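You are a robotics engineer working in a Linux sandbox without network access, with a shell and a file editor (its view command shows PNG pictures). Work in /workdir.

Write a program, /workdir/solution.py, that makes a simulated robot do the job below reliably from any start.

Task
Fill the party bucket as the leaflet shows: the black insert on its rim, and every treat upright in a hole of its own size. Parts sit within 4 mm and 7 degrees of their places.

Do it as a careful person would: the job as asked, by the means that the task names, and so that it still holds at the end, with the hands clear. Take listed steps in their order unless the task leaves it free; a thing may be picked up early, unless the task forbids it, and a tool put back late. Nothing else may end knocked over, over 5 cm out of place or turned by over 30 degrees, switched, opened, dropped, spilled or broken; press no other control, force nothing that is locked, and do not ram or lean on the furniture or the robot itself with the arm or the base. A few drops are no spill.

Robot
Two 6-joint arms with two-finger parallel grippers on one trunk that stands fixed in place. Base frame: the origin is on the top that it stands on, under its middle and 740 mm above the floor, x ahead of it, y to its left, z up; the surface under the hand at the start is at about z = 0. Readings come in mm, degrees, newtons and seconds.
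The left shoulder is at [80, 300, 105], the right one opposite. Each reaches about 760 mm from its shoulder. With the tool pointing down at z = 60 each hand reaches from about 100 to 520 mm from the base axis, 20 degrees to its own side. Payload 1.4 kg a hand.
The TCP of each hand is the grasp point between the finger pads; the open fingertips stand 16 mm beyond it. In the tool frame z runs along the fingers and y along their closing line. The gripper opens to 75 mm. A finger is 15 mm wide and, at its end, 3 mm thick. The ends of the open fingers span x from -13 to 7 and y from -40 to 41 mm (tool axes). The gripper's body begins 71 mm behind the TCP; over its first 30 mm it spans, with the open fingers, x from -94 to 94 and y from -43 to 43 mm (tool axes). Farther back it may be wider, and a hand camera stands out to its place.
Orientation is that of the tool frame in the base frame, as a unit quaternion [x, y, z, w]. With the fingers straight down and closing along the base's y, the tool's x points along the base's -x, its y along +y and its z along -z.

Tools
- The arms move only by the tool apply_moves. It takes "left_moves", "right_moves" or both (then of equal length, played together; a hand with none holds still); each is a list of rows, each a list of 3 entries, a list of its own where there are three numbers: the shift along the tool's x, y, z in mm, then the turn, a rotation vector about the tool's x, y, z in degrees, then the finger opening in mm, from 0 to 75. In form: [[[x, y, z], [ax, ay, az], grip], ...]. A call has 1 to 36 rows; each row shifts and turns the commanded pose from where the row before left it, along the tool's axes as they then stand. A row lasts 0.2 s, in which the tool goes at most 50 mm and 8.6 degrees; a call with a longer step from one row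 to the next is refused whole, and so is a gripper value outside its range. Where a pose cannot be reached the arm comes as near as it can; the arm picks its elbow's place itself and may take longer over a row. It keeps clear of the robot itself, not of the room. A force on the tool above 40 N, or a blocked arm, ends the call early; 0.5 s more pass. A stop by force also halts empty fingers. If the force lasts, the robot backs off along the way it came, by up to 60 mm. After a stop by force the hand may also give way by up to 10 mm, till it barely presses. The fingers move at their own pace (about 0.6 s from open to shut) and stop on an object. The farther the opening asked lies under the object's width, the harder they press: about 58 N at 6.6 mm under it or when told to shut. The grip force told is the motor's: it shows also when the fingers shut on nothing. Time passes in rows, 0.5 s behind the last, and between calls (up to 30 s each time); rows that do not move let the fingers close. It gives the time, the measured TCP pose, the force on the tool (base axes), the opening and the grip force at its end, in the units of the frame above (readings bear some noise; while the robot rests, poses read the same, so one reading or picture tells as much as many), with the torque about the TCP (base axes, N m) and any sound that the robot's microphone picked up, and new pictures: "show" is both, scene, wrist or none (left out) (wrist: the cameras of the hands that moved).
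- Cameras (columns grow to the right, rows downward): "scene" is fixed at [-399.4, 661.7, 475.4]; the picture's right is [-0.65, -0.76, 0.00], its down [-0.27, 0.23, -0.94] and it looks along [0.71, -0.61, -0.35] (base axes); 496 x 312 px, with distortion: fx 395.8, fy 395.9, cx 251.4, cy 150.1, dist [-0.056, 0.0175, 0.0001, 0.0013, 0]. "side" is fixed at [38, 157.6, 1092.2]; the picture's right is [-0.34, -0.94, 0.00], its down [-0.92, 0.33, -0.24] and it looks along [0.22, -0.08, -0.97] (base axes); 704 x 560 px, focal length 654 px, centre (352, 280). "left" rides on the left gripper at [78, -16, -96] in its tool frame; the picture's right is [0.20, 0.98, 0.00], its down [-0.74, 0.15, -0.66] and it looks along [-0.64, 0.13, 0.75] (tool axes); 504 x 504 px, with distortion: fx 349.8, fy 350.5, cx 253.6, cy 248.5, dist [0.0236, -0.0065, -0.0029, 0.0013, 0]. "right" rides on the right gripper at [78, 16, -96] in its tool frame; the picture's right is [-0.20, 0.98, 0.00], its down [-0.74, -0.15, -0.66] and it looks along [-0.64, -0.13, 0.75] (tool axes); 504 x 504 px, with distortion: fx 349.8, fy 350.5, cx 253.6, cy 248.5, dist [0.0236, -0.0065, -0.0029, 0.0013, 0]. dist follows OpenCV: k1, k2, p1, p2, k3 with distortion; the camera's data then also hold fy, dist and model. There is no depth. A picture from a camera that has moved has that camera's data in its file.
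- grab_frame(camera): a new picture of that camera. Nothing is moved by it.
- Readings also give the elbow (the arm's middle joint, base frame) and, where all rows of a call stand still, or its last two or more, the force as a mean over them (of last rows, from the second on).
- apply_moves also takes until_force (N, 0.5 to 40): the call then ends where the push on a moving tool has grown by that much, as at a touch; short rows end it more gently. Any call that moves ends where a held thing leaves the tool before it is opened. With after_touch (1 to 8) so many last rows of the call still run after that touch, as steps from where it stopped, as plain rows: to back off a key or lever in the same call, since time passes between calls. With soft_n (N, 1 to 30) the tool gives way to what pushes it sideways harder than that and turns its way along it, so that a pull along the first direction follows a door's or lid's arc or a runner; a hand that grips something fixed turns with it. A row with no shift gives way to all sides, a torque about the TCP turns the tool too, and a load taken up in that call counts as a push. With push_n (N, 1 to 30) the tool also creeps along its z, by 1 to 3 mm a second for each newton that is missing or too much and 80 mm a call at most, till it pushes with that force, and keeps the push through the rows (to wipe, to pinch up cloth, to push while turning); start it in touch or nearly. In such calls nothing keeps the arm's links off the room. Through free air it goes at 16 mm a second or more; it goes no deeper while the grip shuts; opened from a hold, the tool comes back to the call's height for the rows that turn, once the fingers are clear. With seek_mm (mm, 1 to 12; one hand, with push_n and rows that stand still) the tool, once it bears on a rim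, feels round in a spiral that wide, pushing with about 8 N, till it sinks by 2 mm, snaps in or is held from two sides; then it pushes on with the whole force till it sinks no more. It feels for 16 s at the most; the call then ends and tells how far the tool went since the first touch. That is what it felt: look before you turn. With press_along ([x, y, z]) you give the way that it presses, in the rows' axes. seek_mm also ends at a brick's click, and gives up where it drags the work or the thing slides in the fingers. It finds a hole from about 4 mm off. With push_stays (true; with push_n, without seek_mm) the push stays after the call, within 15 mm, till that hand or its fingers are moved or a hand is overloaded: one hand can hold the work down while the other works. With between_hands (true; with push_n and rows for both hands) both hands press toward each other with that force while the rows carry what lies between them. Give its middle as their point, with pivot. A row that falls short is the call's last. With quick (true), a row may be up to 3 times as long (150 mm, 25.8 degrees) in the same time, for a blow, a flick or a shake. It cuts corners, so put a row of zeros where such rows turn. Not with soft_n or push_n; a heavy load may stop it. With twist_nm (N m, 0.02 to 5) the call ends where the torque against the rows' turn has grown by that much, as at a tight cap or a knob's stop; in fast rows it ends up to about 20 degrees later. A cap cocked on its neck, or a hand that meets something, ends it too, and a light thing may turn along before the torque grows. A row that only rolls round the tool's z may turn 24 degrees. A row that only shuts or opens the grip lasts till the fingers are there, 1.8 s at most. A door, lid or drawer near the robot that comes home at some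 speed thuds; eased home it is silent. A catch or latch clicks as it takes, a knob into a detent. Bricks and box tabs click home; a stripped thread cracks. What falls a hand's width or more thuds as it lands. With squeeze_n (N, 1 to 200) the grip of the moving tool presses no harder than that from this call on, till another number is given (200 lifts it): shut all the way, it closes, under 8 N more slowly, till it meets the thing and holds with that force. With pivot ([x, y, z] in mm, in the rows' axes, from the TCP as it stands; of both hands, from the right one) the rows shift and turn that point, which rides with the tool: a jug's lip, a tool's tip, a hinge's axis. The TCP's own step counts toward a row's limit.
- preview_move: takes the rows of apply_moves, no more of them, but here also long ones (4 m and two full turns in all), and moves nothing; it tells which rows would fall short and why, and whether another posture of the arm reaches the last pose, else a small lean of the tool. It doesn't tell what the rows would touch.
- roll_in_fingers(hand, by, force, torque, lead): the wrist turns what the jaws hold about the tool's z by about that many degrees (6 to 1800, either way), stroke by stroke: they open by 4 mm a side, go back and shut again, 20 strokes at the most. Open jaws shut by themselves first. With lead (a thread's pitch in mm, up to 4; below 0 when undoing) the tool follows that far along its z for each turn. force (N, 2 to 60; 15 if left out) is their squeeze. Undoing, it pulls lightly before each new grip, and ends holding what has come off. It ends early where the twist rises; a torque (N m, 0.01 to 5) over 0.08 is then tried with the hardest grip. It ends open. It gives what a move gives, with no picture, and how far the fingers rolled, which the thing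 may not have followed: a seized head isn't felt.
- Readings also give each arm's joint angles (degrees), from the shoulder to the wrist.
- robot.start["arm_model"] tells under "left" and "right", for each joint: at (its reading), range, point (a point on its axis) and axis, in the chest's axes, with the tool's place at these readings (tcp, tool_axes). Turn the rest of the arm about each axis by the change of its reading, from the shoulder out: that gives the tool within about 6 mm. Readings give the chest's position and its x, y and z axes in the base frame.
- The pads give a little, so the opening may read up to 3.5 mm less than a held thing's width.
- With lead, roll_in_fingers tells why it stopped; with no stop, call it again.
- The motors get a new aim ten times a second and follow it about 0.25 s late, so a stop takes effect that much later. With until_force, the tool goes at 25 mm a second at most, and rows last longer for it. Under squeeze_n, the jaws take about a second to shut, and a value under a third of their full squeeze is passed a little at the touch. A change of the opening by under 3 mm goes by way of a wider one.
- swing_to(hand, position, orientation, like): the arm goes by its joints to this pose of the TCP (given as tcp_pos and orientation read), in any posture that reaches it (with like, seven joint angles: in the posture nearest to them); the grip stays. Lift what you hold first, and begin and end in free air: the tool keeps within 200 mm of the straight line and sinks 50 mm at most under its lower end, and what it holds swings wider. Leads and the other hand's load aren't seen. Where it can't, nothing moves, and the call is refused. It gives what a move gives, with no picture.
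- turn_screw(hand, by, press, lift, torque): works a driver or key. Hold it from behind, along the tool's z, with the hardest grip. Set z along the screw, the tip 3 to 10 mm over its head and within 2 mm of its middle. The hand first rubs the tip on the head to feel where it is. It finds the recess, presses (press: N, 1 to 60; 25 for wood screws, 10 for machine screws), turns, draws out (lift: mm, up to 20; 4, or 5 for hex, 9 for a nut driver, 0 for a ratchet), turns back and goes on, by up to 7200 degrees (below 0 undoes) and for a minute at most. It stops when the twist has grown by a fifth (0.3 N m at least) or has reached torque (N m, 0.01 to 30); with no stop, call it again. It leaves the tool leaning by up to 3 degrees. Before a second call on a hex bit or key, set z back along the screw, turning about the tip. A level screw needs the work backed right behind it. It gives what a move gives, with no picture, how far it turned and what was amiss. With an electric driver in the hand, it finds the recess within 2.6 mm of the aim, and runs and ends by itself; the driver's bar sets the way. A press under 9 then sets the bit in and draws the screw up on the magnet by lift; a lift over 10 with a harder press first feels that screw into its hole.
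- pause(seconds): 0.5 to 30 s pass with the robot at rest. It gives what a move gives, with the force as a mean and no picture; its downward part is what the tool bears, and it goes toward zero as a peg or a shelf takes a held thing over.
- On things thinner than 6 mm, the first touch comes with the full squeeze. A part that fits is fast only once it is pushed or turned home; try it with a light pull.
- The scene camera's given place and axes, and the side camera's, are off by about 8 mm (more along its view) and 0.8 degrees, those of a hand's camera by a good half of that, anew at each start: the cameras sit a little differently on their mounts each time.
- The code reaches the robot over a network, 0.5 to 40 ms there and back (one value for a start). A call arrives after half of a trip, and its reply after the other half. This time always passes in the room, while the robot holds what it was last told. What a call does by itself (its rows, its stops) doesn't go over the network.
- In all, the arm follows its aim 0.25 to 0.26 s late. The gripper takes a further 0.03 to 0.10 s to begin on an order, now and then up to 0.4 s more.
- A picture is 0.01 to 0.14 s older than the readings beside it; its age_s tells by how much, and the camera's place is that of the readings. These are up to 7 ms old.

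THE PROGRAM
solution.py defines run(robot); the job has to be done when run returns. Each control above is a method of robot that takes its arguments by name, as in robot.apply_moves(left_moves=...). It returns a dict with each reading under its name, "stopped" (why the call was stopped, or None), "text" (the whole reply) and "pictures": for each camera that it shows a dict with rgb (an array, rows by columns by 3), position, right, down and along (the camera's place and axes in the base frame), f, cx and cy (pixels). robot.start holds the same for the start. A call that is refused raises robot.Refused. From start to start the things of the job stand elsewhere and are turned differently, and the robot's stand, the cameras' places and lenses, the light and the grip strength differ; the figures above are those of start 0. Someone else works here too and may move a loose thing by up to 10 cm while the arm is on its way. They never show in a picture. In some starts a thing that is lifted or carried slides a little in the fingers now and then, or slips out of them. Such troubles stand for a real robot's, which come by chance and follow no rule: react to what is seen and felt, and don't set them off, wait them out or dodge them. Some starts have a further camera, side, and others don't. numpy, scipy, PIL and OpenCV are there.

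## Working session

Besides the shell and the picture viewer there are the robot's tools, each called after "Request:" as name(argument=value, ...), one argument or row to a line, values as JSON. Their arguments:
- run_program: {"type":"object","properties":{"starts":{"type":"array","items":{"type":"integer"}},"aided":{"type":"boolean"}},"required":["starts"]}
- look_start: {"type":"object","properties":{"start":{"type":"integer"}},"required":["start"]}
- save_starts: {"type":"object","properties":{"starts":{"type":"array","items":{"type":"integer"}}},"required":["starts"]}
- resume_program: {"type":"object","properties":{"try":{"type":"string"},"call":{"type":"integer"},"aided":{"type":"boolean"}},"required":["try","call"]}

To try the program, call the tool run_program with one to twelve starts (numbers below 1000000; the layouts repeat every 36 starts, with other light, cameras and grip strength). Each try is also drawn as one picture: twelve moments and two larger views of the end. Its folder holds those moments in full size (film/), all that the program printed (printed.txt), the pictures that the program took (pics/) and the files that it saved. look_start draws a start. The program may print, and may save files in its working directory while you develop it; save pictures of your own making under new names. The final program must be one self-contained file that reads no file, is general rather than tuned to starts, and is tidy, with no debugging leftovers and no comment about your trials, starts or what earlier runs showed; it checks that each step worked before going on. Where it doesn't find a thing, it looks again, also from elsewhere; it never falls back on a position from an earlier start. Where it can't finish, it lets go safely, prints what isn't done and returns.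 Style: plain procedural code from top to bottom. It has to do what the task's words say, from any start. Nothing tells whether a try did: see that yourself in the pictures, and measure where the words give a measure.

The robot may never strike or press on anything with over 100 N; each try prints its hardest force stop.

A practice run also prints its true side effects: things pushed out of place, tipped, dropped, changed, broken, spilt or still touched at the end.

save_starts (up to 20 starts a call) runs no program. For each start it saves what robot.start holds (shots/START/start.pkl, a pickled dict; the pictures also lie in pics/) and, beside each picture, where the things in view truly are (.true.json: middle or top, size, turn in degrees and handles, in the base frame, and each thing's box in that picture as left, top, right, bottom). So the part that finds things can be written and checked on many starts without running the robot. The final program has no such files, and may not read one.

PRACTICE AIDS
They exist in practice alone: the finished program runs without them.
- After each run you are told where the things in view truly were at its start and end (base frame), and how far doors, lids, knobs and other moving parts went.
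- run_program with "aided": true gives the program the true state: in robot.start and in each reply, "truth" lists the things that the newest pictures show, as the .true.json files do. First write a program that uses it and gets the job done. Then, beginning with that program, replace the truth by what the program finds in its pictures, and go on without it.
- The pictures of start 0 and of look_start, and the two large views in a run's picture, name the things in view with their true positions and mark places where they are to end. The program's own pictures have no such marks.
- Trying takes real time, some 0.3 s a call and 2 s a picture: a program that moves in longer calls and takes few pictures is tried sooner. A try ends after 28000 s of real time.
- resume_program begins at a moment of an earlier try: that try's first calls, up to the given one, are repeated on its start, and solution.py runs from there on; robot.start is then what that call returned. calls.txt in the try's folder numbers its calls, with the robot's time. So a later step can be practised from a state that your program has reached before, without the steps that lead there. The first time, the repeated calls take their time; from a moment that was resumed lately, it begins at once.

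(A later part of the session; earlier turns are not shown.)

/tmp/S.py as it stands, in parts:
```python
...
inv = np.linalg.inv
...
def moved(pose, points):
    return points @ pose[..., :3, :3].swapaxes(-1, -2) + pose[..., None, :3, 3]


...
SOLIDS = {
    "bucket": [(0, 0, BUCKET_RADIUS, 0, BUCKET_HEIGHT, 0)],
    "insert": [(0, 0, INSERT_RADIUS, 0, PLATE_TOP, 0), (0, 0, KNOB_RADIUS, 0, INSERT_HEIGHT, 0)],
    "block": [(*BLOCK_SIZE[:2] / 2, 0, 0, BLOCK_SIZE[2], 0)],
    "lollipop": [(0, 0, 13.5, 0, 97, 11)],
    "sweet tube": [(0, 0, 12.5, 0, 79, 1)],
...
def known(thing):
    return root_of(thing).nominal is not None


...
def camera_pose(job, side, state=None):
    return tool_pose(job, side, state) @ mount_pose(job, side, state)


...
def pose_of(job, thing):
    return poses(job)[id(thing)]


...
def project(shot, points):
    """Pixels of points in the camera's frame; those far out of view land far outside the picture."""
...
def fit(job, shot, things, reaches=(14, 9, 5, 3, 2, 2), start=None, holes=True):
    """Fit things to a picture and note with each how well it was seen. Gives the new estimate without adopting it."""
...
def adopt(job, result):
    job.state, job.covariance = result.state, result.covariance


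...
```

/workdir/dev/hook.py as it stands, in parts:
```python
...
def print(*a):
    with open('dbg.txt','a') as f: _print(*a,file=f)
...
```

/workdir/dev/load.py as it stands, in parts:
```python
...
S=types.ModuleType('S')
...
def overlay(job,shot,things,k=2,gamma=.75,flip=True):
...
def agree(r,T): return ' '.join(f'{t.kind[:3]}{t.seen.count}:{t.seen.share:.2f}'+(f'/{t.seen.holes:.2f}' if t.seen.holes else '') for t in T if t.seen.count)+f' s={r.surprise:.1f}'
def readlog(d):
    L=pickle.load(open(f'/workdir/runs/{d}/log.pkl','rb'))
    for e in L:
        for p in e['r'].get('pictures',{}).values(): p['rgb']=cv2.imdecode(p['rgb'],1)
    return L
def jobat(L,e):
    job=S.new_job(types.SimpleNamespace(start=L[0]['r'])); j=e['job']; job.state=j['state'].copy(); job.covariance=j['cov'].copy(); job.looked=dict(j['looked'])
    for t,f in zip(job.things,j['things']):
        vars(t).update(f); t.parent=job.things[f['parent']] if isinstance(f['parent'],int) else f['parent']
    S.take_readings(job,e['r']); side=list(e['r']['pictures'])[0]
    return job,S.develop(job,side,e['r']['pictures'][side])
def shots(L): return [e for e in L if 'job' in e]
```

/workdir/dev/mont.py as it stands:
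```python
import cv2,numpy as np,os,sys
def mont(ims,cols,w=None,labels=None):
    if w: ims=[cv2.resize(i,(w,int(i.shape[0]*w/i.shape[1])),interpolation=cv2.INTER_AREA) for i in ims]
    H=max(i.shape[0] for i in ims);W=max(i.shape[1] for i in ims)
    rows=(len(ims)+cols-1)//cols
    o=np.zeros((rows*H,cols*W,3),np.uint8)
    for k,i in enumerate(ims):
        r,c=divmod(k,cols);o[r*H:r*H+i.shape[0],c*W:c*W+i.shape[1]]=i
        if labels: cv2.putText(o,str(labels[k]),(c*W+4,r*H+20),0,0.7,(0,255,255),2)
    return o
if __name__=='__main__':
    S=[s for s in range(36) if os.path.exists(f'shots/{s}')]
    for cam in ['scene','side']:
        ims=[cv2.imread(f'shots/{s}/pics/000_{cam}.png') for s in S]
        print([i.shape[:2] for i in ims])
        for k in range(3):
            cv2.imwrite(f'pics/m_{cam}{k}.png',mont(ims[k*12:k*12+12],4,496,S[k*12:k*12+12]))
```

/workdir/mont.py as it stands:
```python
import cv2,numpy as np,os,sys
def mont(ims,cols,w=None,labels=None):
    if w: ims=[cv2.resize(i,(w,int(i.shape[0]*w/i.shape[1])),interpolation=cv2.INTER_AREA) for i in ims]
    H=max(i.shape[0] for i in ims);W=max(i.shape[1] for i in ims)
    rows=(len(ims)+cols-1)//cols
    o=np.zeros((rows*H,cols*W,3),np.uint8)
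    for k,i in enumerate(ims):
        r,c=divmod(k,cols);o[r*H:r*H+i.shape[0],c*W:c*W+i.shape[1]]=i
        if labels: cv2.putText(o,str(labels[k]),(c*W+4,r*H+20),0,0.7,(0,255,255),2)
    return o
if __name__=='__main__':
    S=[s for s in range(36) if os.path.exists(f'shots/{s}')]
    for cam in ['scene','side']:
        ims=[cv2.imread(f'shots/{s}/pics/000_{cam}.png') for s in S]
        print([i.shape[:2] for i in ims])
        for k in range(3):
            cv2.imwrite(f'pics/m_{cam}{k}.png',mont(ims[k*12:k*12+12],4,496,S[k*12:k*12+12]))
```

```bash
cd /workdir; cat src/e_motion.py src/f_look.py
```

```text
# ---------------------------------------------------------------- keeping clear

CLUTTER_HEIGHT = 78  # between its steps a hand keeps above this, and so above things that aren't part of the job
TRAVEL_MARGIN = 12
REST = {side: frame(base + (230, 0, 370)) @ leaning(60) for side, base in BASES.items()}


def other_side(side):
    return "right" if side == "left" else "left"


def held_by(job, side):
    return next((thing for thing in job.things if thing.parent == side), None)


def arm_solids(side, tool):
    joints = [pose[:3, 3] for pose in arm_frames(side, arm_joints(side, tool))[1:5]]
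    middles = [np.linspace(start, end, 4) for start, end in zip(joints[:2], joints[1:3])]
    middles += [joints[3:], moved(tool, np.array([[-44, 0, -85], [-15, 0, -25], [60, 0, -100]]))]
    return [(frame(middle), (0, 0, 65, -65, 65, 65)) for middle in np.vstack(middles)]


def obstacles(job, side, without=(), other_tool=None):
    """(pose, solid) for all that a hand has to keep clear of: things, the robot, and walls where none are ruled out."""
    found, other = poses(job), other_side(side)
    things = [thing for thing in filter(known, job.things) if thing.parent != side and thing not in without]
    solids = [(found[id(thing)], solid) for thing in things for solid in SOLIDS[thing.kind]]
    solids += [(np.eye(4), (0, 0, 55, 0, 1000, 0))] + [(frame(base), (0, 0, 60, 0, 170, 0)) for base in BASES.values()]
    solids += [(frame((0, y, 0)), (2000, 0, 200, -1000, 2000, 0)) for y in (job.width["left"] + 200, -job.width["right"] - 200)]
    return solids + arm_solids(other, found[other] if other_tool is None else other_tool)


def floor_at(height):
    return np.eye(4), (2000, 2000, 0, -1000, height, 0)


def clutter(job):
    tallest = BUCKET_HEIGHT + (80 if job.insert.parent is job.bucket else 5)
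    return floor_at(CLUTTER_HEIGHT if known(job.bucket) else tallest)


def hand_points(job, side):
    """Points over a hand and what it holds, in the tool frame."""
    points, thing = gripper_pieces(side, job.gap[side]), held_by(job, side)
    if thing is not None:
        for _, _, radius, low, high, _ in SOLIDS[thing.kind]:
            rings = [circle(radius, z, count=6 + int(radius / 3)) for z in np.linspace(low, high, 2 + int((high - low) / 20))]
            points.append(moved(inv(hold_of(job, thing)), np.vstack(rings)))
    return np.vstack(points)


def hold_of(job, thing):
    """The pose of the tool in the frame of the thing that it holds."""
    found = poses(job)
    return inv(found[id(thing)]) @ found[thing.parent]


def clearance(tools, points, obstacle):
    """For each tool pose, the least distance from its points to the obstacle."""
    pose, (half_x, half_y, radius, low, high, rounding) = obstacle
    local = moved((inv(pose) @ tools).astype(np.float32), points.astype(np.float32))
    x, y = np.maximum(np.abs(local[..., 0]) - float(half_x), 0), np.maximum(np.abs(local[..., 1]) - float(half_y), 0)
    out = np.sqrt(x * x + y * y) - float(radius - rounding)
    up = np.abs(local[..., 2] - float(low + high) / 2) - float((high - low) / 2 - rounding)
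    outside = np.sqrt(np.maximum(out, 0) ** 2 + np.maximum(up, 0) ** 2)
    return (outside + np.minimum(np.maximum(out, up), 0)).min(-1, initial=1e3) - rounding


def least_clearance(tools, points, solids):
    return np.min([clearance(tools, points, solid) for solid in solids], axis=0)


def arm_room(job, side, tools):
    """How far the joints stay from their limits, the elbow from the walls and the forearm from the bucket."""
    joints = joints_for(job, side, tools)
    room = np.minimum(joints - JOINT_RANGE[0], JOINT_RANGE[1] - joints).min(-1)
    forearm = arm_frames(side, joints)[2]
    room = np.minimum(room, job.width[side] - 60 - forearm[..., 1, 3] * np.sign(BASES[side][1]))
    if known(job.bucket):
        top = BUCKET_HEIGHT + (80 if job.insert.parent is job.bucket else 0)
        axis = np.linspace((60, 0, 60), JOINTS[3][0], 4)
        room = np.minimum(room, clearance(forearm, axis, (pose_of(job, job.bucket), (0, 0, 75, 0, top, 0))) - 40)
    return room


def plan_way(job, side, goal):
    """Poses that lead to the goal in straight, free lines: the shortest way through random stops."""
    ends = np.array([tool_pose(job, side), goal])
    points, solids = hand_points(job, side), obstacles(job, side) + [clutter(job)]
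    at_ends = np.array([clearance(ends, points, solid) for solid in solids])
    least_room = min(3, arm_room(job, side, ends).min() - 1)

    def free(tools):
        fine = arm_room(job, side, tools) > least_room
        from_ends = norm(tools[:, None, :3, 3] - ends[:, :3, 3], axis=-1)
        for k in np.argsort(at_ends.min(1)):
            if fine.any():
                margin = np.minimum((at_ends[k] + 0.15 * from_ends[fine] - 1).min(1), TRAVEL_MARGIN)
                fine[fine] = clearance(tools[fine], points, solids[k]) > margin
        return fine

    def free_line(start, end):
        distance, angle = apart(start, end)
        return free(between(start, end, 1 + int((distance + 2 * angle) / 14))).all()

    if free_line(*ends):
        return [goal]
    count, random = 600, job.random
    start_joints, goal_joints = arm_joints(side, ends)
    shares = np.clip(random.uniform(-0.15, 1.15, (count, 1)), 0, 1)
    stops = arm_frames(side, start_joints + shares * (goal_joints - start_joints))[-1]
    shifts = (random.normal(0, (60, 60, 45), (count, 3)) + (0, 0, 35)) * random.uniform(0.2, 1.3, (count, 1))
    stops = frame(shifts) @ stops @ spin(-np.abs(random.normal(0, 8, count)), (0, 1, 0))
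    farthest = max(*ends[:, 0, 3], pose_of(job, job.bucket)[0, 3] + 115 if known(job.bucket) else 0)
    stops = stops[stops[:, 0, 3] < farthest]
    nodes = np.concatenate([ends, stops[free(stops)][:70]])
    distance, angle = apart(nodes[:, None], nodes[None])
    length = distance + 2 * angle
    queue, reached = [(0.0, 0.0, [0])], set()
    while queue:
        _, cost, way = heapq.heappop(queue)
        if way[-1] in reached or len(way) > 1 and not free_line(*nodes[way[-2:]]):
            continue
        if way[-1] == 1:
            return list(nodes[way[1:]])
        reached.add(way[-1])
        for k in set(range(len(nodes))) - reached:
            further = cost + length[way[-1], k] + 60
            heapq.heappush(queue, (further + 1.3 * length[k, 1] + 60 * (k != 1), further, way + [k]))
    raise Trouble(f"no free way for the {side} hand")


# ---------------------------------------------------------------- moving

STILL = ((0, 0, 0), (0, 0, 0))


def play(job, side, rows, **options):
    """Play rows of a shift and a turn at the hand's present grip, in as many calls as they need."""
    rows = [[np.asarray(shift, float).tolist(), np.asarray(turn, float).tolist(), float(job.grip[side])] for shift, turn in rows]
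    for first in range(0, len(rows), 36):
        reply = take_readings(job, job.robot.apply_moves(**{side + "_moves": rows[first:first + 36]}, **options))
        thing = held_by(job, side)
        if thing is not None and job.gap[side] < 2:
            forget(job, thing)
            raise Trouble(f"the {thing.kind} has left the fingers")
        if reply["stopped"]:
            raise Trouble(f"the {side} hand was stopped: {reply['stopped']}")
    return reply


def forget(job, thing):
    """Count a thing as lost, and note where it was last."""
    job.last_seen = pose_of(job, thing)[:3, 3]
    assume(job, thing, None, None, np.zeros(6))


def set_grip(job, side, opening, **options):
    if opening != job.grip[side]:
        job.grip[side] = opening
        play(job, side, [STILL] * 3, **options)


def go(job, side, goal, step=30):
    """Move in a straight line. The step from the measured pose is commanded, so a steady sag does no harm."""
    start, end = job.tool[side], arm_frames(side, joints_for(job, side, goal))[-1]
    distance, angle = apart(start, end)
    way = np.concatenate([[start], between(start, end, 1 + int(max(distance / step, angle / 6)))])
    steps = inv(way[:-1]) @ way[1:]
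    play(job, side, list(zip(steps[:, :3, 3], turn_of(steps))))
    if apart(tool_pose(job, side), goal)[0] > 25:
        raise Trouble(f"the {side} hand fell short of its goal")


def settle(job, side, goal, point, tolerance):
    """Go to the goal and correct what friction leaves over, till a point of the tool is there within the tolerance."""
    for _ in range(6):
        go(job, side, goal, 8)
        miss = (tool_pose(job, side) - goal)[:3] @ np.r_[point, 1]
        if norm(miss * (1, 1, 0.4)) < tolerance:
            return


def travel(job, side, goal):
    for stop in plan_way(job, side, goal):
        go(job, side, stop)


def rise(job, side, height, step=15):
    """Lift a hand straight up, as far as the arm allows."""
    tools = raised(tool_pose(job, side), np.linspace(0, height, 21))
    room = arm_room(job, side, tools)
    go(job, side, tools[max(np.cumprod(room > min(2, room[0] - 1)).sum() - 1, 0)], step)


def rest(job, side):
    if apart(tool_pose(job, side), REST[side])[0] > 40:
        travel(job, side, REST[side])


def take_shot(job, side):
    return develop(job, side, play(job, side, [STILL], show="wrist")["pictures"][side])


def go_to_view(job, side, point, distance, variety=0.0):
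    """Take a hand to where its camera sees the point from about this distance, past its own fingers."""
    count, random = 4000, job.random
    tools = spin(random.uniform(-180, 180, count)) @ leaning(random.uniform(-30, 40, count))
    sight = tools[:, :3, :3] @ np.array([-0.37, 0.1 if side == "left" else -0.1, 0.92])
    stretch = random.uniform(0.85, 1.5, count)
    eyes = point - distance * stretch[:, None] * sight
    tools[:, :3, 3] = eyes - tools[:, :3, :3] @ job.mount[side][:3, 3]
    joints = arm_joints(side, tools)
    cost = (np.abs(np.degrees(np.arccos(-sight[:, 2])) - 42) / 15 + 2 * np.abs(stretch - 1) + variety * random.uniform(0, 1, count)
            + norm(joints - arm_joints(side, job.tool[side]), axis=1) / 200 + np.abs(joints[:, 5]) / 150)
    tools = tools[np.argsort(cost)]
    tools = tools[(tools[:, 0, 3] > 120) & (tools[:, 0, 3] < 430) & (arm_room(job, side, tools) > 6)][:300]
    tools = tools[least_clearance(tools, hand_points(job, side), obstacles(job, side) + [clutter(job)]) > 20]
    for tool in tools:
        if known(job.bucket) and norm((point - pose_of(job, job.bucket)[:3, 3])[:2]) > BUCKET_RADIUS:
            back = inv(pose_of(job, job.bucket))
            if behind_cones(moved(back, point[None]), (back @ tool @ job.mount[side])[:3, 3], [(0, 0, 110, 0, 110, 180)]).any():
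                continue
        travel(job, side, tool)
        return True
    return False


# ---------------------------------------------------------------- looking

# Spots on the table to look at, each with its hand, till everything is found.
SURVEY = [(side, x, y * np.sign(base[1])) for x, y in [(290, 130), (290, 370), (290, -100), (190, 150), (220, 450), (390, 250)]
          for side, base in BASES.items()]


def middle_of(job, thing):
    return moved(pose_of(job, thing), np.array([[0, 0, SOLIDS[thing.kind][0][4] * 0.7]]))[0]


def refit_held(job, shot, thing):
    """Find how a thing has slid in the fingers."""
    side, nominal, saved, results = thing.parent, inv(hold_of(job, thing)), snapshot(job), []
    for angle in (0, -8, 8, -16, 16, -25, 25, -35, 35):
        assume(job, thing, side, frame(GRIP_POINT, (0, angle, 0)) @ frame(-GRIP_POINT) @ nominal, SLID, GRIP_HEIGHT[thing.kind])
        adopt(job, fit(job, shot, [thing], FAR + (2, 2)))
        if agrees([thing], 30):
            results.append((thing.seen.share, snapshot(job)))
        restore(job, saved)
    if not results:
        raise Trouble(f"the {thing.kind} isn't seen in the fingers")
    restore(job, max(results, key=lambda result: result[0])[1])


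def look(job, side, thing):
    """Take a picture and make sure by it of where a thing is, and of what the hands hold."""
    shot, root = take_shot(job, side), root_of(thing)
    observe(job, shot)
    for held in filter(None, (held_by(job, hand) for hand in BASES)):
        if held.seen.count > 30 and not agrees([held], 30):
            refit_held(job, shot, held)
    if root.parent is None and not agrees(riders(job, root)):
        before = pose_of(job, root)
        if not locate(job, shot, root, before[:3, 3], 3):
            forget(job, root)
            raise Trouble(f"the {root.kind} isn't where it was")
        if apart(before, pose_of(job, root))[0] > 12:
            raise Trouble(f"the {root.kind} has been moved")


def search(job):
    """Look round until the bucket, the insert and the block are found."""
    spots = SURVEY * 2
    if job.last_seen is not None:
        x, y, _ = job.last_seen
        spots = [(side, x, y) for side in sorted(BASES, key=lambda side: abs(BASES[side][1] - y))] * 2 + spots
    for count, (side, x, y) in enumerate(spots):
        if held_by(job, side) is not None:
            continue
        if held_by(job, other_side(side)) is None:
            rest(job, other_side(side))
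        if not go_to_view(job, side, np.array([x, y, 50.0]), 350, count / 6):
            continue
        shot = take_shot(job, side)
        observe(job, shot)
        for thing in (job.block, job.bucket, job.insert):
            if not known(thing) and thing is root_of(thing):
                locate(job, shot, thing, (x, y), 5)
        if all(map(known, (job.block, job.bucket, job.insert))):
            return
    raise Trouble("not all of the bucket, the insert and the block were found")
```

```bash
cd /workdir; cat src/g_plan.py src/h_task.py; cat dev/hook.py dev/load.py dev/see.py
```

```text
# ---------------------------------------------------------------- choosing hands, holds and holes

LEANS, AZIMUTHS = np.arange(15, 51, 5.0), np.arange(0, 360, 7.5)
SPARE_OPENING = 7  # the fingers open by this much more than a thing's width
HOVER, DROP = 38, 5  # a thing is approached from this far above its place, and let go this far above it
INSERT_SEAT = BUCKET_HEIGHT - PLUG_HEIGHT


def holds_for(kind):
    """Poses of the tool in the frame of a thing, one for each lean."""
    return frame((0, 0, GRIP_HEIGHT[kind])) @ leaning(LEANS) @ frame(-GRIP_POINT)


def stances(job, side, kind, place, holds, fixed, movable=()):
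    """The tool poses round a place, by hold and azimuth, and their costs: among the fixed solids, then by each movable one."""
    tools = place @ spin(AZIMUTHS) @ holds[:, None]
    room = np.minimum(arm_room(job, side, tools), arm_room(job, side, raised(tools, HOVER + 5)))
    fine, points = room > 4, np.vstack(gripper_pieces(side, GRIP_WIDTH[kind] + SPARE_OPENING))
    near = [solid for solid in fixed if clearance(place[None], np.zeros((1, 3)), solid)[0] < 300]
    gaps = np.zeros((1 + len(movable),) + fine.shape)
    gaps[:, fine] = [least_clearance(tools[fine], points, near)] + [clearance(tools[fine], points, solid) for solid in movable]
    lean = np.degrees(np.arccos(-tools[..., 2, 2]))
    cost = 0.2 * np.maximum(9 - gaps, 0) + 0.05 * np.maximum(14 - room, 0) + np.abs(lean - 25) / 60
    return tools, np.where(gaps > 1.5, cost + np.abs(arm_joints(side, tools)[..., 4:]).sum(-1) / 500, np.inf)


def fixed_for(job, side, without):
    return obstacles(job, side, without, REST[other_side(side)]) + [floor_at(0)]


def plan_insert_pick(job):
    """The hand and the tool pose for taking the insert by its knob."""
    options, holds = [], holds_for("insert")
    for side in BASES:
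        fixed = fixed_for(job, side, [job.insert])
        tools, picks = stances(job, side, "insert", pose_of(job, job.insert), holds, fixed)
        puts = stances(job, side, "insert", raised(pose_of(job, job.bucket), INSERT_SEAT + 8), holds, fixed)[1]
        costs = picks[0] + puts[0].min(1, keepdims=True)
        options.append((costs.min(), side, tools.reshape(-1, 4, 4)[costs.argmin()]))
    cost, side, tool = min(options, key=lambda option: option[0])
    if cost == np.inf:
        raise Trouble("no hand reaches both the insert and the bucket")
    return side, tool


def plan_insert_put(job, side):
    """The azimuth for setting down the insert, with its holes about square to the robot."""
    place = raised(pose_of(job, job.bucket), INSERT_SEAT + 8)
    costs = stances(job, side, "insert", place, hold_of(job, job.insert)[None], fixed_for(job, side, []))[1][0, 0]
    if costs.min() == np.inf:
        raise Trouble("the hand doesn't reach the bucket")
    return AZIMUTHS[costs.argmin()]


def plan_treats(job, kind):
    """The first step of the cheapest series of transfers that brings all treats of a kind into the insert.

    Gives (side, treat, tool pose) to take a treat, or (holder, hole, azimuth) to put down the one in hand.
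    """
    treats = [treat for treat in job.treats if treat.kind == kind and known(treat)]
    places = [(holder, number) for holder in (job.insert, job.block) for number in range(4)]
    feet = [pose_of(job, holder) @ holes_of(holder, kind)[number] for holder, number in places]
    filled = {places.index((treat.parent, treat.hole)): treat for treat in treats if treat.hole is not None}
    columns, picks, puts = [(foot, SOLIDS[kind][0]) for foot in feet], {}, {}
    for side in BASES:
        fixed = fixed_for(job, side, treats)
        for k, foot in enumerate(feet):
            picks[side, k] = stances(job, side, kind, foot, holds_for(kind), fixed, columns)
            puts[side, k] = stances(job, side, kind, raised(foot, DROP), holds_for(kind), fixed, columns)

    def among(costs, standing):
        return costs[[0] + [k + 1 for k in standing]].max(0)

    start, order = frozenset(filled), itertools.count()
    queue, reached = [(0.0, next(order), start, None)], set()
    for treat in treats:
        if treat.parent in ("left", "right"):
            side, queue = treat.parent, []
            for k in set(range(8)) - start:
                costs = stances(job, side, kind, raised(feet[k], DROP), hold_of(job, treat)[None], fixed_for(job, side, treats), columns)[1]
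                costs = among(costs, start)[0]
                heapq.heappush(queue, (costs.min() + (k > 3), next(order), start | {k}, (*places[k], AZIMUTHS[costs.argmin()])))
    while queue and queue[0][0] < np.inf:
        cost, _, state, first = heapq.heappop(queue)
        if max(state) < 4:
            return first
        if state in reached:
            continue
        reached.add(state)
        for side, source, target in itertools.product(BASES, state, set(range(8)) - state):
            tools, costs = picks[side, source]
            standing = state - {source}
            costs = among(costs, standing) + among(puts[side, target][1], standing).min(1, keepdims=True)
            step = first or (side, filled[source], tools.reshape(-1, 4, 4)[costs.argmin()])
            heapq.heappush(queue, (cost + 2 + costs.min(), next(order), standing | {target}, step))
    raise Trouble(f"no way to bring each {kind} into the insert")


# ---------------------------------------------------------------- taking and putting

def stand_off(job, side, hover):
    """A free pose behind and above the hover pose, from which the camera sees the same spot."""
    back = (hover[:3, :3] @ job.mount[side][:3, 3]) * (1, 1, 0)
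    shifts = [far * back / norm(back) + (0, 0, up) for up, far in itertools.product((45, 25, 10, 0), (65, 40, 15))]
    tools = frame(shifts) @ hover
    gaps = least_clearance(tools, hand_points(job, side), obstacles(job, side) + [clutter(job)])
    worth = np.where(arm_room(job, side, tools) > 3, np.minimum(gaps, 15) - 0.3 * np.arange(len(tools)), -np.inf)
    return tools[worth.argmax()] if worth.max() > 0 else hover


def grip_place(job, thing):
    return pose_of(job, thing)[:3] @ (0, 0, GRIP_HEIGHT[thing.kind], 1)


def take(job, side, thing, tool):
    """Grip a thing with the tool at about this pose, and lift it."""
    offset, width = frame(-grip_place(job, thing)) @ tool, GRIP_WIDTH[thing.kind]

    def goal(height):
        return raised(frame(grip_place(job, thing)) @ offset, height)

    rest(job, other_side(side))
    set_grip(job, side, width + SPARE_OPENING)
    travel(job, side, stand_off(job, side, goal(HOVER)))
    look(job, side, thing)
    travel(job, side, goal(HOVER))
    look(job, side, thing)
    if not agrees([thing], 20):
        forget(job, thing)
        raise Trouble(f"a {thing.kind} isn't where it was")
    settle(job, side, goal(22), GRIP_POINT, 1.2)
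    go(job, side, goal(10), 6)
    settle(job, side, goal(0), GRIP_POINT, 1.2)
    set_grip(job, side, 0, squeeze_n=200 if thing is job.insert else 30)
    if abs(job.gap[side] - width + 1.5) > 3.5:
        raise Trouble(f"the fingers missed the {thing.kind}")
    loosen(job, root_of(thing), NUDGED)
    take_over(job, side, thing)
    rise(job, side, 26, 6)
    rise(job, side, CLUTTER_HEIGHT + 14 - pose_of(job, thing)[2, 3])


def take_over(job, side, thing):
    """Count a thing as held: in the middle between the fingers, with its y axis along their closing line."""
    pose = inv(tool_pose(job, side)) @ pose_of(job, thing)
    pivot = frame((0, 0, GRIP_HEIGHT[thing.kind]))
    pose = pose @ pivot
    pose[1, 3] = 0
    if thing is not job.insert:
        pose = pose @ spin(np.degrees(np.arctan2(-pose[1, 0], pose[1, 1])))
    assume(job, thing, side, pose @ inv(pivot), IN_FINGERS if thing is not job.insert else (1.5, 1.5, 1.5, 2, 2, 2), GRIP_HEIGHT[thing.kind])


def put_treat(job, side, holder, number, azimuth):
    treat = held_by(job, side)
    hole = holes_of(holder, treat.kind)[number]
    depth = (PLATE_TOP if holder is job.insert else BLOCK_SIZE[2]) - hole[2, 3]

    def goal(height):
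        return pose_of(job, holder) @ raised(hole, height) @ spin(azimuth) @ hold_of(job, treat)

    def foot():
        return inv(hold_of(job, treat))[:3, 3]

    def miss():
        return (inv(pose_of(job, holder) @ hole) @ pose_of(job, treat))[:3, 3]

    rest(job, other_side(side))
    travel(job, side, stand_off(job, side, goal(HOVER)))
    look(job, side, holder)
    travel(job, side, goal(HOVER))
    look(job, side, holder)
    settle(job, side, goal(depth + 6), foot(), 1.5)
    look(job, side, holder)
    settle(job, side, goal(depth + 3), foot(), 0.7)
    print('above', miss())
    go(job, side, goal(depth - 7), 4)
    print('in', miss())
    if miss()[2] > depth - 3:
        raise Trouble(f"the {treat.kind} didn't enter its hole")
    go(job, side, goal(DROP), 4)
    loosen(job, root_of(holder), NUDGED)
    look(job, side, holder)
    print('down', miss())
    if miss()[2] > depth - 8 or norm(miss()[:2]) > 4:
        raise Trouble(f"the {treat.kind} isn't in its hole")
    seat(job, treat, holder, number, LET_GO)
    set_grip(job, side, GRIP_WIDTH[treat.kind] + SPARE_OPENING)
    rise(job, side, HOVER, 8)
    look(job, side, holder)
    print('seated', job.state[treat.state], treat.seen)
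    if not agrees([treat], 20):
        forget(job, treat)
        raise Trouble(f"the {treat.kind} hasn't stayed in its hole")


def put_insert(job, side):
    """Set the insert on the rim. It hides the bucket from its own hand, so the other hand watches."""
    insert, bucket, watcher = job.insert, job.bucket, other_side(side)
    azimuth = plan_insert_put(job, side)

    def goal(height):
        return raised(pose_of(job, bucket), INSERT_SEAT + height) @ spin(azimuth) @ hold_of(job, insert)

    def seating():
        return inv(raised(pose_of(job, bucket), INSERT_SEAT)) @ pose_of(job, insert)

    look(job, side, insert)
    rest(job, watcher)
    travel(job, side, goal(PLUG_HEIGHT + 20))
    if not go_to_view(job, watcher, pose_of(job, bucket)[:3, 3] + (0, 0, 110), 320):
        raise Trouble("no view of the bucket")
    for height, tolerance in ((PLUG_HEIGHT + 9, 1.5), (PLUG_HEIGHT + 4, 0.8)):
        look(job, watcher, bucket)
        settle(job, side, goal(height), inv(hold_of(job, insert))[:3, 3], tolerance)
        print('above', seating()[:3, 3], turn_of(seating()))
    go(job, side, goal(PLUG_HEIGHT - 8), 4)
    print('in', seating()[:3, 3], turn_of(seating()))
    if seating()[2, 3] > PLUG_HEIGHT - 4:
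        raise Trouble("the insert didn't enter the bucket")
    go(job, side, goal(1), 4)
    loosen(job, bucket, NUDGED)
    look(job, watcher, bucket)
    print('down', seating()[:3, 3], turn_of(seating()))
    if seating()[2, 3] > 8 or norm(seating()[:2, 3]) > 5:
        raise Trouble("the insert isn't in the bucket's mouth")
    assume(job, insert, bucket, frame((0, 0, INSERT_SEAT), turn_of(seating()) * (0, 0, 1)), (1.5, 1.5, 2, 1, 1, 1))
    set_grip(job, side, GRIP_WIDTH["insert"] + SPARE_OPENING)
    rise(job, side, HOVER, 8)
    look(job, watcher, bucket)
    look(job, side, bucket)
    print('seated', job.state[insert.state], insert.seen)


# ---------------------------------------------------------------- the job

def next_step(job):
    """Do the next thing that is to be done, if there is one."""
    holding = next((side for side in BASES if held_by(job, side) is not None), None)
    missing = [treat for treat in job.treats if treat.parent is not job.insert]
    if not all(map(known, (job.bucket, job.insert, job.block))):
        search(job)
    elif job.insert.parent in ("left", "right"):
        put_insert(job, holding)
    elif job.insert.parent is not job.bucket:
        side, tool = plan_insert_pick(job)
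        take(job, side, job.insert, tool)
    elif holding:
        put_treat(job, holding, *plan_treats(job, held_by(job, holding).kind))
    elif missing:
        take(job, *plan_treats(job, missing[0].kind))
    else:
        return False
    return True


def run(robot):
    job = new_job(robot)
    for side in BASES:
        shot = develop(job, side, robot.start["pictures"][side])
        adopt(job, fit(job, shot, [SimpleNamespace(kind="fingers")], FAR + (2, 2)))
        above = tool_pose(job, side) @ spin(-18, (0, 1, 0))
        above[2, 3] = 195
        go(job, side, above)
    for _ in range(4):
        try:
            while next_step(job):
                pass
            break
        except Trouble as trouble:
            print(trouble)
            for side in BASES:
                if tool_pose(job, side)[2, 3] < 300:
                    rise(job, side, 40)
    for side in BASES:
        rest(job, side)


# ---- development logging
import pickle as _pk, time as _tm, traceback as _tb, copy as _cp
np.set_printoptions(precision=2,suppress=True,linewidth=190)
_LOG=[]; _JOB=[]; _print=print
def print(*a):
    with open('dbg.txt','a') as f: _print(*a,file=f)
class _Spy:
    def __init__(s,r): s.r=r; s.start=r.start; s.Refused=r.Refused; s.n=0; s.last=r.start; s.keep('start',{},r.start)
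    def keep(s,name,kw,r):
        q=dict(r); q['pictures']={k:{**p,'rgb':cv2.imencode('.png',p['rgb'])[1]} for k,p in r.get('pictures',{}).items()}
        _LOG.append(dict(name=name,kw=kw,r=q,n=s.n,by=[f.name for f in _tb.extract_stack()[-9:-2]]))
        if _JOB and q['pictures']:
            j=_JOB[0]; ids={id(t):k for k,t in enumerate(j.things)}
            _LOG[-1]['job']=dict(state=j.state.copy(),cov=j.covariance.copy(),looked=dict(j.looked),things=[{**vars(t),'parent':ids.get(id(t.parent),t.parent)} for t in j.things])
    def __getattr__(s,name):
        def f(**kw):
            r=getattr(s.r,name)(**kw); s.n+=1; s.last=r; s.keep(name,kw,r)
            if r.get('stopped') or 'out of reach' in r['text']: print(f'  [{s.n}] STOP',r.get('stopped'),[l for l in r['text'].splitlines() if 'out of reach' in l])
            return r
        return f
_new_job,_run,_fit=new_job,run,fit
def new_job(robot):
    _JOB.append(_new_job(robot)); return _JOB[0]
def fit(job,shot,things,*a,**k):
    r=_fit(job,shot,things,*a,**k)
    print(f'  [{job.robot.n}] {shot.side[0]} fit',' '.join(f"{t.kind[:3]}{t.seen.count}:{t.seen.share:.2f}"+(f'/{t.seen.holes:.2f}' if t.seen.holes else '') for t in things if t.seen.count and (t.kind not in TREATS or t.parent in('left','right') or t.seen.share<.5)),f's={r.surprise:.1f}')
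    return r
def _traced(name):
    f=globals()[name]
    def g(job,*a):
        print(f'[{job.robot.n}] t={job.robot.last["t"]:.0f} {name}',*[x.kind+str(x.hole if x.hole is not None else '') if isinstance(x,SimpleNamespace) else (x[:3,3],'lean',round(np.degrees(np.arccos(-x[2,2]))),arm_joints(a[0],x).round()) if np.ndim(x)==2 else x for x in a])
        return f(job,*a)
    globals()[name]=g
for _n in ('search','take','put_treat','put_insert'): _traced(_n)
def run(robot):
    t=_tm.time(); c=_tm.process_time(); spy=_Spy(robot)
    try: _run(spy)
    except Exception: print(_tb.format_exc()); _print(_tb.format_exc()[-500:])
    finally:
        _pk.dump(_LOG,open('log.pkl','wb')); print('calls',spy.n,'t',spy.last['t'],'real',round(_tm.time()-t),'cpu',round(_tm.process_time()-c))
import sys,glob,types; sys.path.insert(0,'/workdir/dev')
import numpy as np, cv2, pickle
np.set_printoptions(precision=2,suppress=True,linewidth=190)
from mont import mont
S=types.ModuleType('S')
SRC=''.join(open(f).read() for f in sorted(glob.glob('/workdir/src/*.py')))
open('/tmp/S.py','w').write(SRC)
exec(compile(SRC,'/tmp/S.py','exec'),S.__dict__)
def overlay(job,shot,things,k=2,gamma=.75,flip=True):
    im=cv2.resize(cv2.cvtColor(shot.lens['rgb'],cv2.COLOR_RGB2BGR),None,fx=k,fy=k,interpolation=cv2.INTER_CUBIC); im=(255*(im/255.)**gamma).astype(np.uint8)
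    f=S.poses(job); C=S.inv(f[shot.side]@S.mount_pose(job,shot.side)); sa={a:C@b for a,b in f.items()}
    for t in things:
        if isinstance(t,str): e=S.finger_edges(job,shot); T=sa[shot.side]
        elif S.known(t): e=S.visible_edges(job,shot,t,sa); T=sa[id(t)]
        else: continue
        if len(e.points)==0: continue
        o,st=S.measure(shot,e,T,2); u=S.project(shot,S.moved(T,e.points))
        for p,a,b in zip(u,o,st): cv2.circle(im,(int(round((p[0]+.5)*k-.5)),int(round((p[1]+.5)*k-.5))),1,(0,255,0) if b and abs(a)<1.3 else (0,0,255) if b else (255,128,0),-1)
    return cv2.rotate(im,cv2.ROTATE_180) if flip else im
def agree(r,T): return ' '.join(f'{t.kind[:3]}{t.seen.count}:{t.seen.share:.2f}'+(f'/{t.seen.holes:.2f}' if t.seen.holes else '') for t in T if t.seen.count)+f' s={r.surprise:.1f}'
def readlog(d):
    L=pickle.load(open(f'/workdir/runs/{d}/log.pkl','rb'))
    for e in L:
        for p in e['r'].get('pictures',{}).values(): p['rgb']=cv2.imdecode(p['rgb'],1)
    return L
def jobat(L,e):
    job=S.new_job(types.SimpleNamespace(start=L[0]['r'])); j=e['job']; job.state=j['state'].copy(); job.covariance=j['cov'].copy(); job.looked=dict(j['looked'])
    for t,f in zip(job.things,j['things']):
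        vars(t).update(f); t.parent=job.things[f['parent']] if isinstance(f['parent'],int) else f['parent']
    S.take_readings(job,e['r']); side=list(e['r']['pictures'])[0]
    return job,S.develop(job,side,e['r']['pictures'][side])
def shots(L): return [e for e in L if 'job' in e]
# see.py run n1 n2 ... : overlays (after observe) of the pictures of these calls
from load import *
import os
L=readlog(sys.argv[1]); ims=[]; lab=[]; K=float(os.environ.get('K',1.5))
for n in sys.argv[2:]:
    raw=n.endswith('r'); pre=n.endswith('p'); n=int(n.rstrip('rp')); e=[e for e in L if e['n']==n and 'job' in e][0]; job,sh=jobat(L,e)
    T=[t for t in job.things if S.known(t)]
    if T and not raw and not pre: r=S.fit(job,sh,T); S.adopt(job,r); print(n,agree(r,T))
    ims.append(overlay(job,sh,[] if raw else T,K)); lab.append(n)
cv2.imwrite('/tmp/v.png',mont(ims,min(len(ims),int(2000/504/K+.1)),None,lab))
```

```bash
cd /workdir; cat runs/012_start0/dbg.txt | tail -60; ls runs; ls runs/012_start0; cat dev/geo5.py | head -80
```

```text
  [10] l fit ins49:0.06 s=0.2
  [10] l fit ins178:0.04/0.18 s=0.3
  [15] r fit buc136:0.56 blo45:0.87 s=4.3
  [15] r fit ins70:0.31 s=0.6
  [15] r fit ins58:0.21 s=0.1
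  [15] r fit ins79:0.08 s=0.3
  [15] r fit ins126:0.10/0.25 s=0.2
  [15] r fit ins64:0.75 s=1.3
  [15] r fit ins200:0.97/0.98 s=2.1
[15] t=36 take left insert (array([258.03, 352.83,  46.84]), 'lean', 25, array([ 13., -27., 144.,  39.,   5.,  10.]))
  [20] l fit ins330:1.00/1.00 s=5.5
  [23] l fit ins424:1.00/1.00 s=4.3
[29] t=58 put_insert left
  [30] l fit ins480:0.82/0.98 s=0.4
  [35] r fit buc96:0.42 ins374:0.90/0.88 s=3.8
  [35] r fit ins374:0.90/0.88 s=3.8
  [35] r fit buc98:0.65 s=0.4
  [35] r fit buc97:0.72 s=0.8
above [ 0.64  0.08 34.13] [  0.25  -0.13 -51.94]
  [38] r fit buc97:0.70 ins376:0.83/0.92 s=1.4
above [ 0.04  0.71 28.46] [  0.2    0.04 -52.31]
in [-1.16  0.31 16.16] [ -0.22   0.22 -52.67]
  [42] r fit buc96:0.73 ins324:0.70/0.88 s=2.7
down [ 0.14 -0.88  1.28] [ -0.1   -0.25 -51.74]
  [45] r fit buc89:0.74 ins322:0.83/0.97 s=0.6
  [46] l fit ins427:0.86/0.99 blo19:1.00 s=2.6
seated [ 0.02 -0.03 -0.9  -0.39  0.4  -0.04] namespace(count=427, share=np.float64(0.8571428571428571), hole_count=273, holes=np.float64(0.989010989010989))
[46] t=81 take left lollipop1 (array([372.95, -88.28,  90.81]), 'lean', 30, array([-51.,  33.,  71.,  45.,   1.,   2.]))
  [51] l fit blo115:0.99 s=3.6
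  [53] l fit blo113:0.96 s=8.7
a lollipop isn't where it was
[54] t=94 take left lollipop2 (array([ 362.23, -142.93,   90.48]), 'lean', 35, array([-56.,  38.,  66.,  41.,  -1.,  -0.]))
  [56] l fit blo94:0.98 s=4.9
  [58] l fit blo109:0.95 s=5.7
a lollipop isn't where it was
[59] t=101 take left lollipop3 (array([ 351.56, -199.26,   90.1 ]), 'lean', 40, array([-60.,  45.,  56.,  39.,   2.,   3.]))
  [61] l fit blo63:0.97 s=2.2
  [63] l fit blo62:0.97 s=2.9
[70] t=114 put_treat left insert 1 240.0
no free way for the left hand
[71] t=116 put_treat left insert 1 240.0
no free way for the left hand
Traceback (most recent call last):
  File "solution.py", line 1266, in run
    try: _run(spy)
         ~~~~^^^^^
  File "solution.py", line 1227, in run
    rest(job, side)
    ~~~~^^^^^^^^^^^
  File "solution.py", line 857, in rest
    travel(job, side, REST[side])
    ~~~~~~^^^^^^^^^^^^^^^^^^^^^^^
  File "solution.py", line 844, in travel
    for stop in plan_way(job, side, goal):
                ~~~~~~~~^^^^^^^^^^^^^^^^^
  File "solution.py", line 789, in plan_way
    raise Trouble(f"no free way for the {side} hand")
<run_path>.Trouble: no free way for the left hand

calls 72 t 119.3 real 100 cpu 26
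003_start33
004_start0
005_start1
005_start2
005_start4
005_start6
006_start2
007_start0
007_start17
008_start0
009_start0
010_start10
010_start17
010_start25
010_start33
010_start5
011_start0
012_start0
calls.txt
dbg.txt
film
film.png
log.pkl
pics
printed.txt
solution.py
from load import *
L=readlog('011_start0'); ims=[]
for n,box,k in ((15,(130,190,380,460),4),(35,(140,290,390,504),4)):
    e=[e for e in L if e['n']==n and 'job' in e][0]; job,sh=jobat(L,e); S.loosen(job,job.bucket,(5,5,3,1,1,0)); r=S.fit(job,sh,[job.bucket]); S.adopt(job,r); print(agree(r,[job.bucket]),job.state[job.bucket.state])
    x0,y0,x1,y1=box; im=overlay(job,sh,[job.bucket],k,1)
    P=S.inv(S.camera_pose(job,sh.side))@S.pose_of(job,job.bucket)
    for p in 503-S.project(sh,S.moved(P,S.circle(87,144,count=120))): cv2.circle(im,(int((p[0]+.5)*k),int((p[1]+.5)*k)),1,(255,0,255),-1)
    ims.append(im[y0*k:y1*k,x0*k:x1*k])
cv2.imwrite('/tmp/v.png',mont(ims,2))
```

```bash
cd /workdir/dev; cat > crop.py <<'EOF'
# crop.py run kindprefix n1 n2 ... : zoomed crops round the held/nearest treat
from load import *
import os
L=readlog(sys.argv[1]); ims=[]; lab=[]; K=int(os.environ.get('K',5)); R=int(os.environ.get('R',60))
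for a in sys.argv[2:]:
    n,k=map(int,a.split(':')); e=[e for e in L if e['n']==n and 'job' in e][0]; job,sh=jobat(L,e)
    T=[t for t in job.things if S.known(t)]; r=S.fit(job,sh,T); S.adopt(job,r); t=job.things[k]; print(n,agree(r,[t]))
    u=S.project(sh,S.moved(S.inv(S.camera_pose(job,sh.side))@S.pose_of(job,t),np.array([[0,0,S.SOLIDS[t.kind][0][4]*float(os.environ.get('H',.65))]])))[0]
    for TT in ([],[t]):
        im=overlay(job,sh,TT,K,flip=False); im=cv2.getRectSubPix(im,(2*R*K,2*R*K),(u[0]*K,u[1]*K)); ims.append(cv2.rotate(im,cv2.ROTATE_180)); lab.append(n)
ims=ims[::2]+ims[1::2]; lab=lab[::2]+lab[1::2]
cv2.imwrite('/tmp/v.png',mont(ims,len(ims)//2,None,lab))
EOF
python3 - <<'EOF'
from load import *
L=readlog('012_start0')
for e in shots(L): print(e['n'],list(e['r']['pictures']),e['by'][-4:],[ (k,t['parent']) for k,t in enumerate(e['job']['things']) if isinstance(t['parent'],str)])
print([ (t['name'] if 'name' in t else t) for t in L[-1]['r']['truth']][:3] if isinstance(L[-1]['r'].get('truth'),list) else L[-1]['r'].get('truth'))
EOF
```

```text
6 ['right'] ['g', 'search', 'take_shot', 'play'] []
10 ['left'] ['g', 'search', 'take_shot', 'play'] []
15 ['right'] ['g', 'search', 'take_shot', 'play'] []
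20 ['left'] ['take', 'look', 'take_shot', 'play'] []
23 ['left'] ['take', 'look', 'take_shot', 'play'] []
30 ['left'] ['put_insert', 'look', 'take_shot', 'play'] [(1, 'left')]
35 ['right'] ['put_insert', 'look', 'take_shot', 'play'] [(1, 'left')]
38 ['right'] ['put_insert', 'look', 'take_shot', 'play'] [(1, 'left')]
42 ['right'] ['put_insert', 'look', 'take_shot', 'play'] [(1, 'left')]
45 ['right'] ['put_insert', 'look', 'take_shot', 'play'] []
46 ['left'] ['put_insert', 'look', 'take_shot', 'play'] []
51 ['left'] ['take', 'look', 'take_shot', 'play'] []
53 ['left'] ['take', 'look', 'take_shot', 'play'] []
56 ['left'] ['take', 'look', 'take_shot', 'play'] []
58 ['left'] ['take', 'look', 'take_shot', 'play'] []
61 ['left'] ['take', 'look', 'take_shot', 'play'] []
63 ['left'] ['take', 'look', 'take_shot', 'play'] []
['party bucket', 'treat insert', 'sweet tube']
```

```bash
cd /workdir/dev; export OMP_NUM_THREADS=1 OPENBLAS_NUM_THREADS=1; K=4 R=75 python3 crop.py 012_start0 51:4 53:4 63:6; python3 - <<'EOF'
from load import *
L=readlog('012_start0')
e=[e for e in L if e['n']==51][0]
for t in e['r']['truth']: print({k:v for k,v in t.items() if k!='box'})
EOF
```

```text
51 lol71:0.65 s=3.6
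53 lol99:0.51 s=9.2
63 lol108:0.63 s=3.1
{'name': 'party bucket', 'centre': [310.0, 128.0, 72.0], 'size': [174.0, 174.0, 144.0], 'yaw': 179.0, 'tilt': 0, 'foot_top_z': [0.0, 144.0]}
{'name': 'treat insert', 'centre': [309.0, 128.0, 144.0], 'size': [178.0, 178.0, 49.0], 'yaw': -135.0, 'tilt': 0, 'foot_top_z': [120.0, 169.0]}
{'name': 'sweet tube', 'centre': [325.0, -22.0, 45.0], 'size': [25.0, 25.0, 79.0], 'yaw': 46.0, 'tilt': 0, 'foot_top_z': [5.0, 84.0]}
{'name': 'sweet tube', 'centre': [313.0, -79.0, 45.0], 'size': [25.0, 25.0, 79.0], 'yaw': 83.0, 'tilt': 0, 'foot_top_z': [5.0, 84.0]}
{'name': 'sweet tube', 'centre': [302.0, -136.0, 45.0], 'size': [25.0, 25.0, 79.0], 'yaw': 120.0, 'tilt': 0, 'foot_top_z': [5.0, 84.0]}
{'name': 'sweet tube', 'centre': [290.0, -192.0, 45.0], 'size': [25.0, 25.0, 79.0], 'yaw': 157.0, 'tilt': 0, 'foot_top_z': [5.0, 84.0]}
{'name': 'bubble tube', 'centre': [262.0, -9.0, 43.0], 'size': [17.0, 17.0, 75.0], 'yaw': -102.0, 'tilt': 0, 'foot_top_z': [5.0, 80.0]}
{'name': 'bubble tube', 'centre': [251.0, -66.0, 43.0], 'size': [17.0, 17.0, 75.0], 'yaw': -65.0, 'tilt': 0, 'foot_top_z': [5.0, 80.0]}
{'name': 'bubble tube', 'centre': [239.0, -123.0, 43.0], 'size': [17.0, 17.0, 75.0], 'yaw': -28.0, 'tilt': 0, 'foot_top_z': [5.0, 80.0]}
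{'name': 'bubble tube', 'centre': [227.0, -180.0, 43.0], 'size': [17.0, 17.0, 75.0], 'yaw': 9.0, 'tilt': 0, 'foot_top_z': [5.0, 80.0]}
{'name': 'pumpkin lollipop', 'centre': [387.0, -36.0, 54.0], 'size': [27.0, 27.0, 98.0], 'yaw': -166.0, 'tilt': 2, 'foot_top_z': [4.0, 104.0]}
{'name': 'pumpkin lollipop', 'centre': [377.0, -93.0, 54.0], 'size': [27.0, 27.0, 98.0], 'yaw': -129.0, 'tilt': 2, 'foot_top_z': [4.0, 104.0]}
{'name': 'pumpkin lollipop', 'centre': [366.0, -149.0, 54.0], 'size': [27.0, 27.0, 98.0], 'yaw': -92.0, 'tilt': 2, 'foot_top_z': [4.0, 104.0]}
{'name': 'pumpkin lollipop', 'centre': [355.0, -205.0, 54.0], 'size': [27.0, 27.0, 98.0], 'yaw': -55.0, 'tilt': 2, 'foot_top_z': [4.0, 104.0]}
{'name': 'treat block', 'centre': [307.0, -107.0, 13.0], 'size': [220.0, 175.0, 26.0], 'yaw': -102.0, 'tilt': 0, 'foot_top_z': [0.0, 26.0]}
{'name': 'ball of twine', 'centre': [271.0, -342.0, 36.0], 'size': [74.0, 74.0, 72.0], 'yaw': -78.0, 'tilt': 0, 'foot_top_z': [0.0, 72.0]}
```

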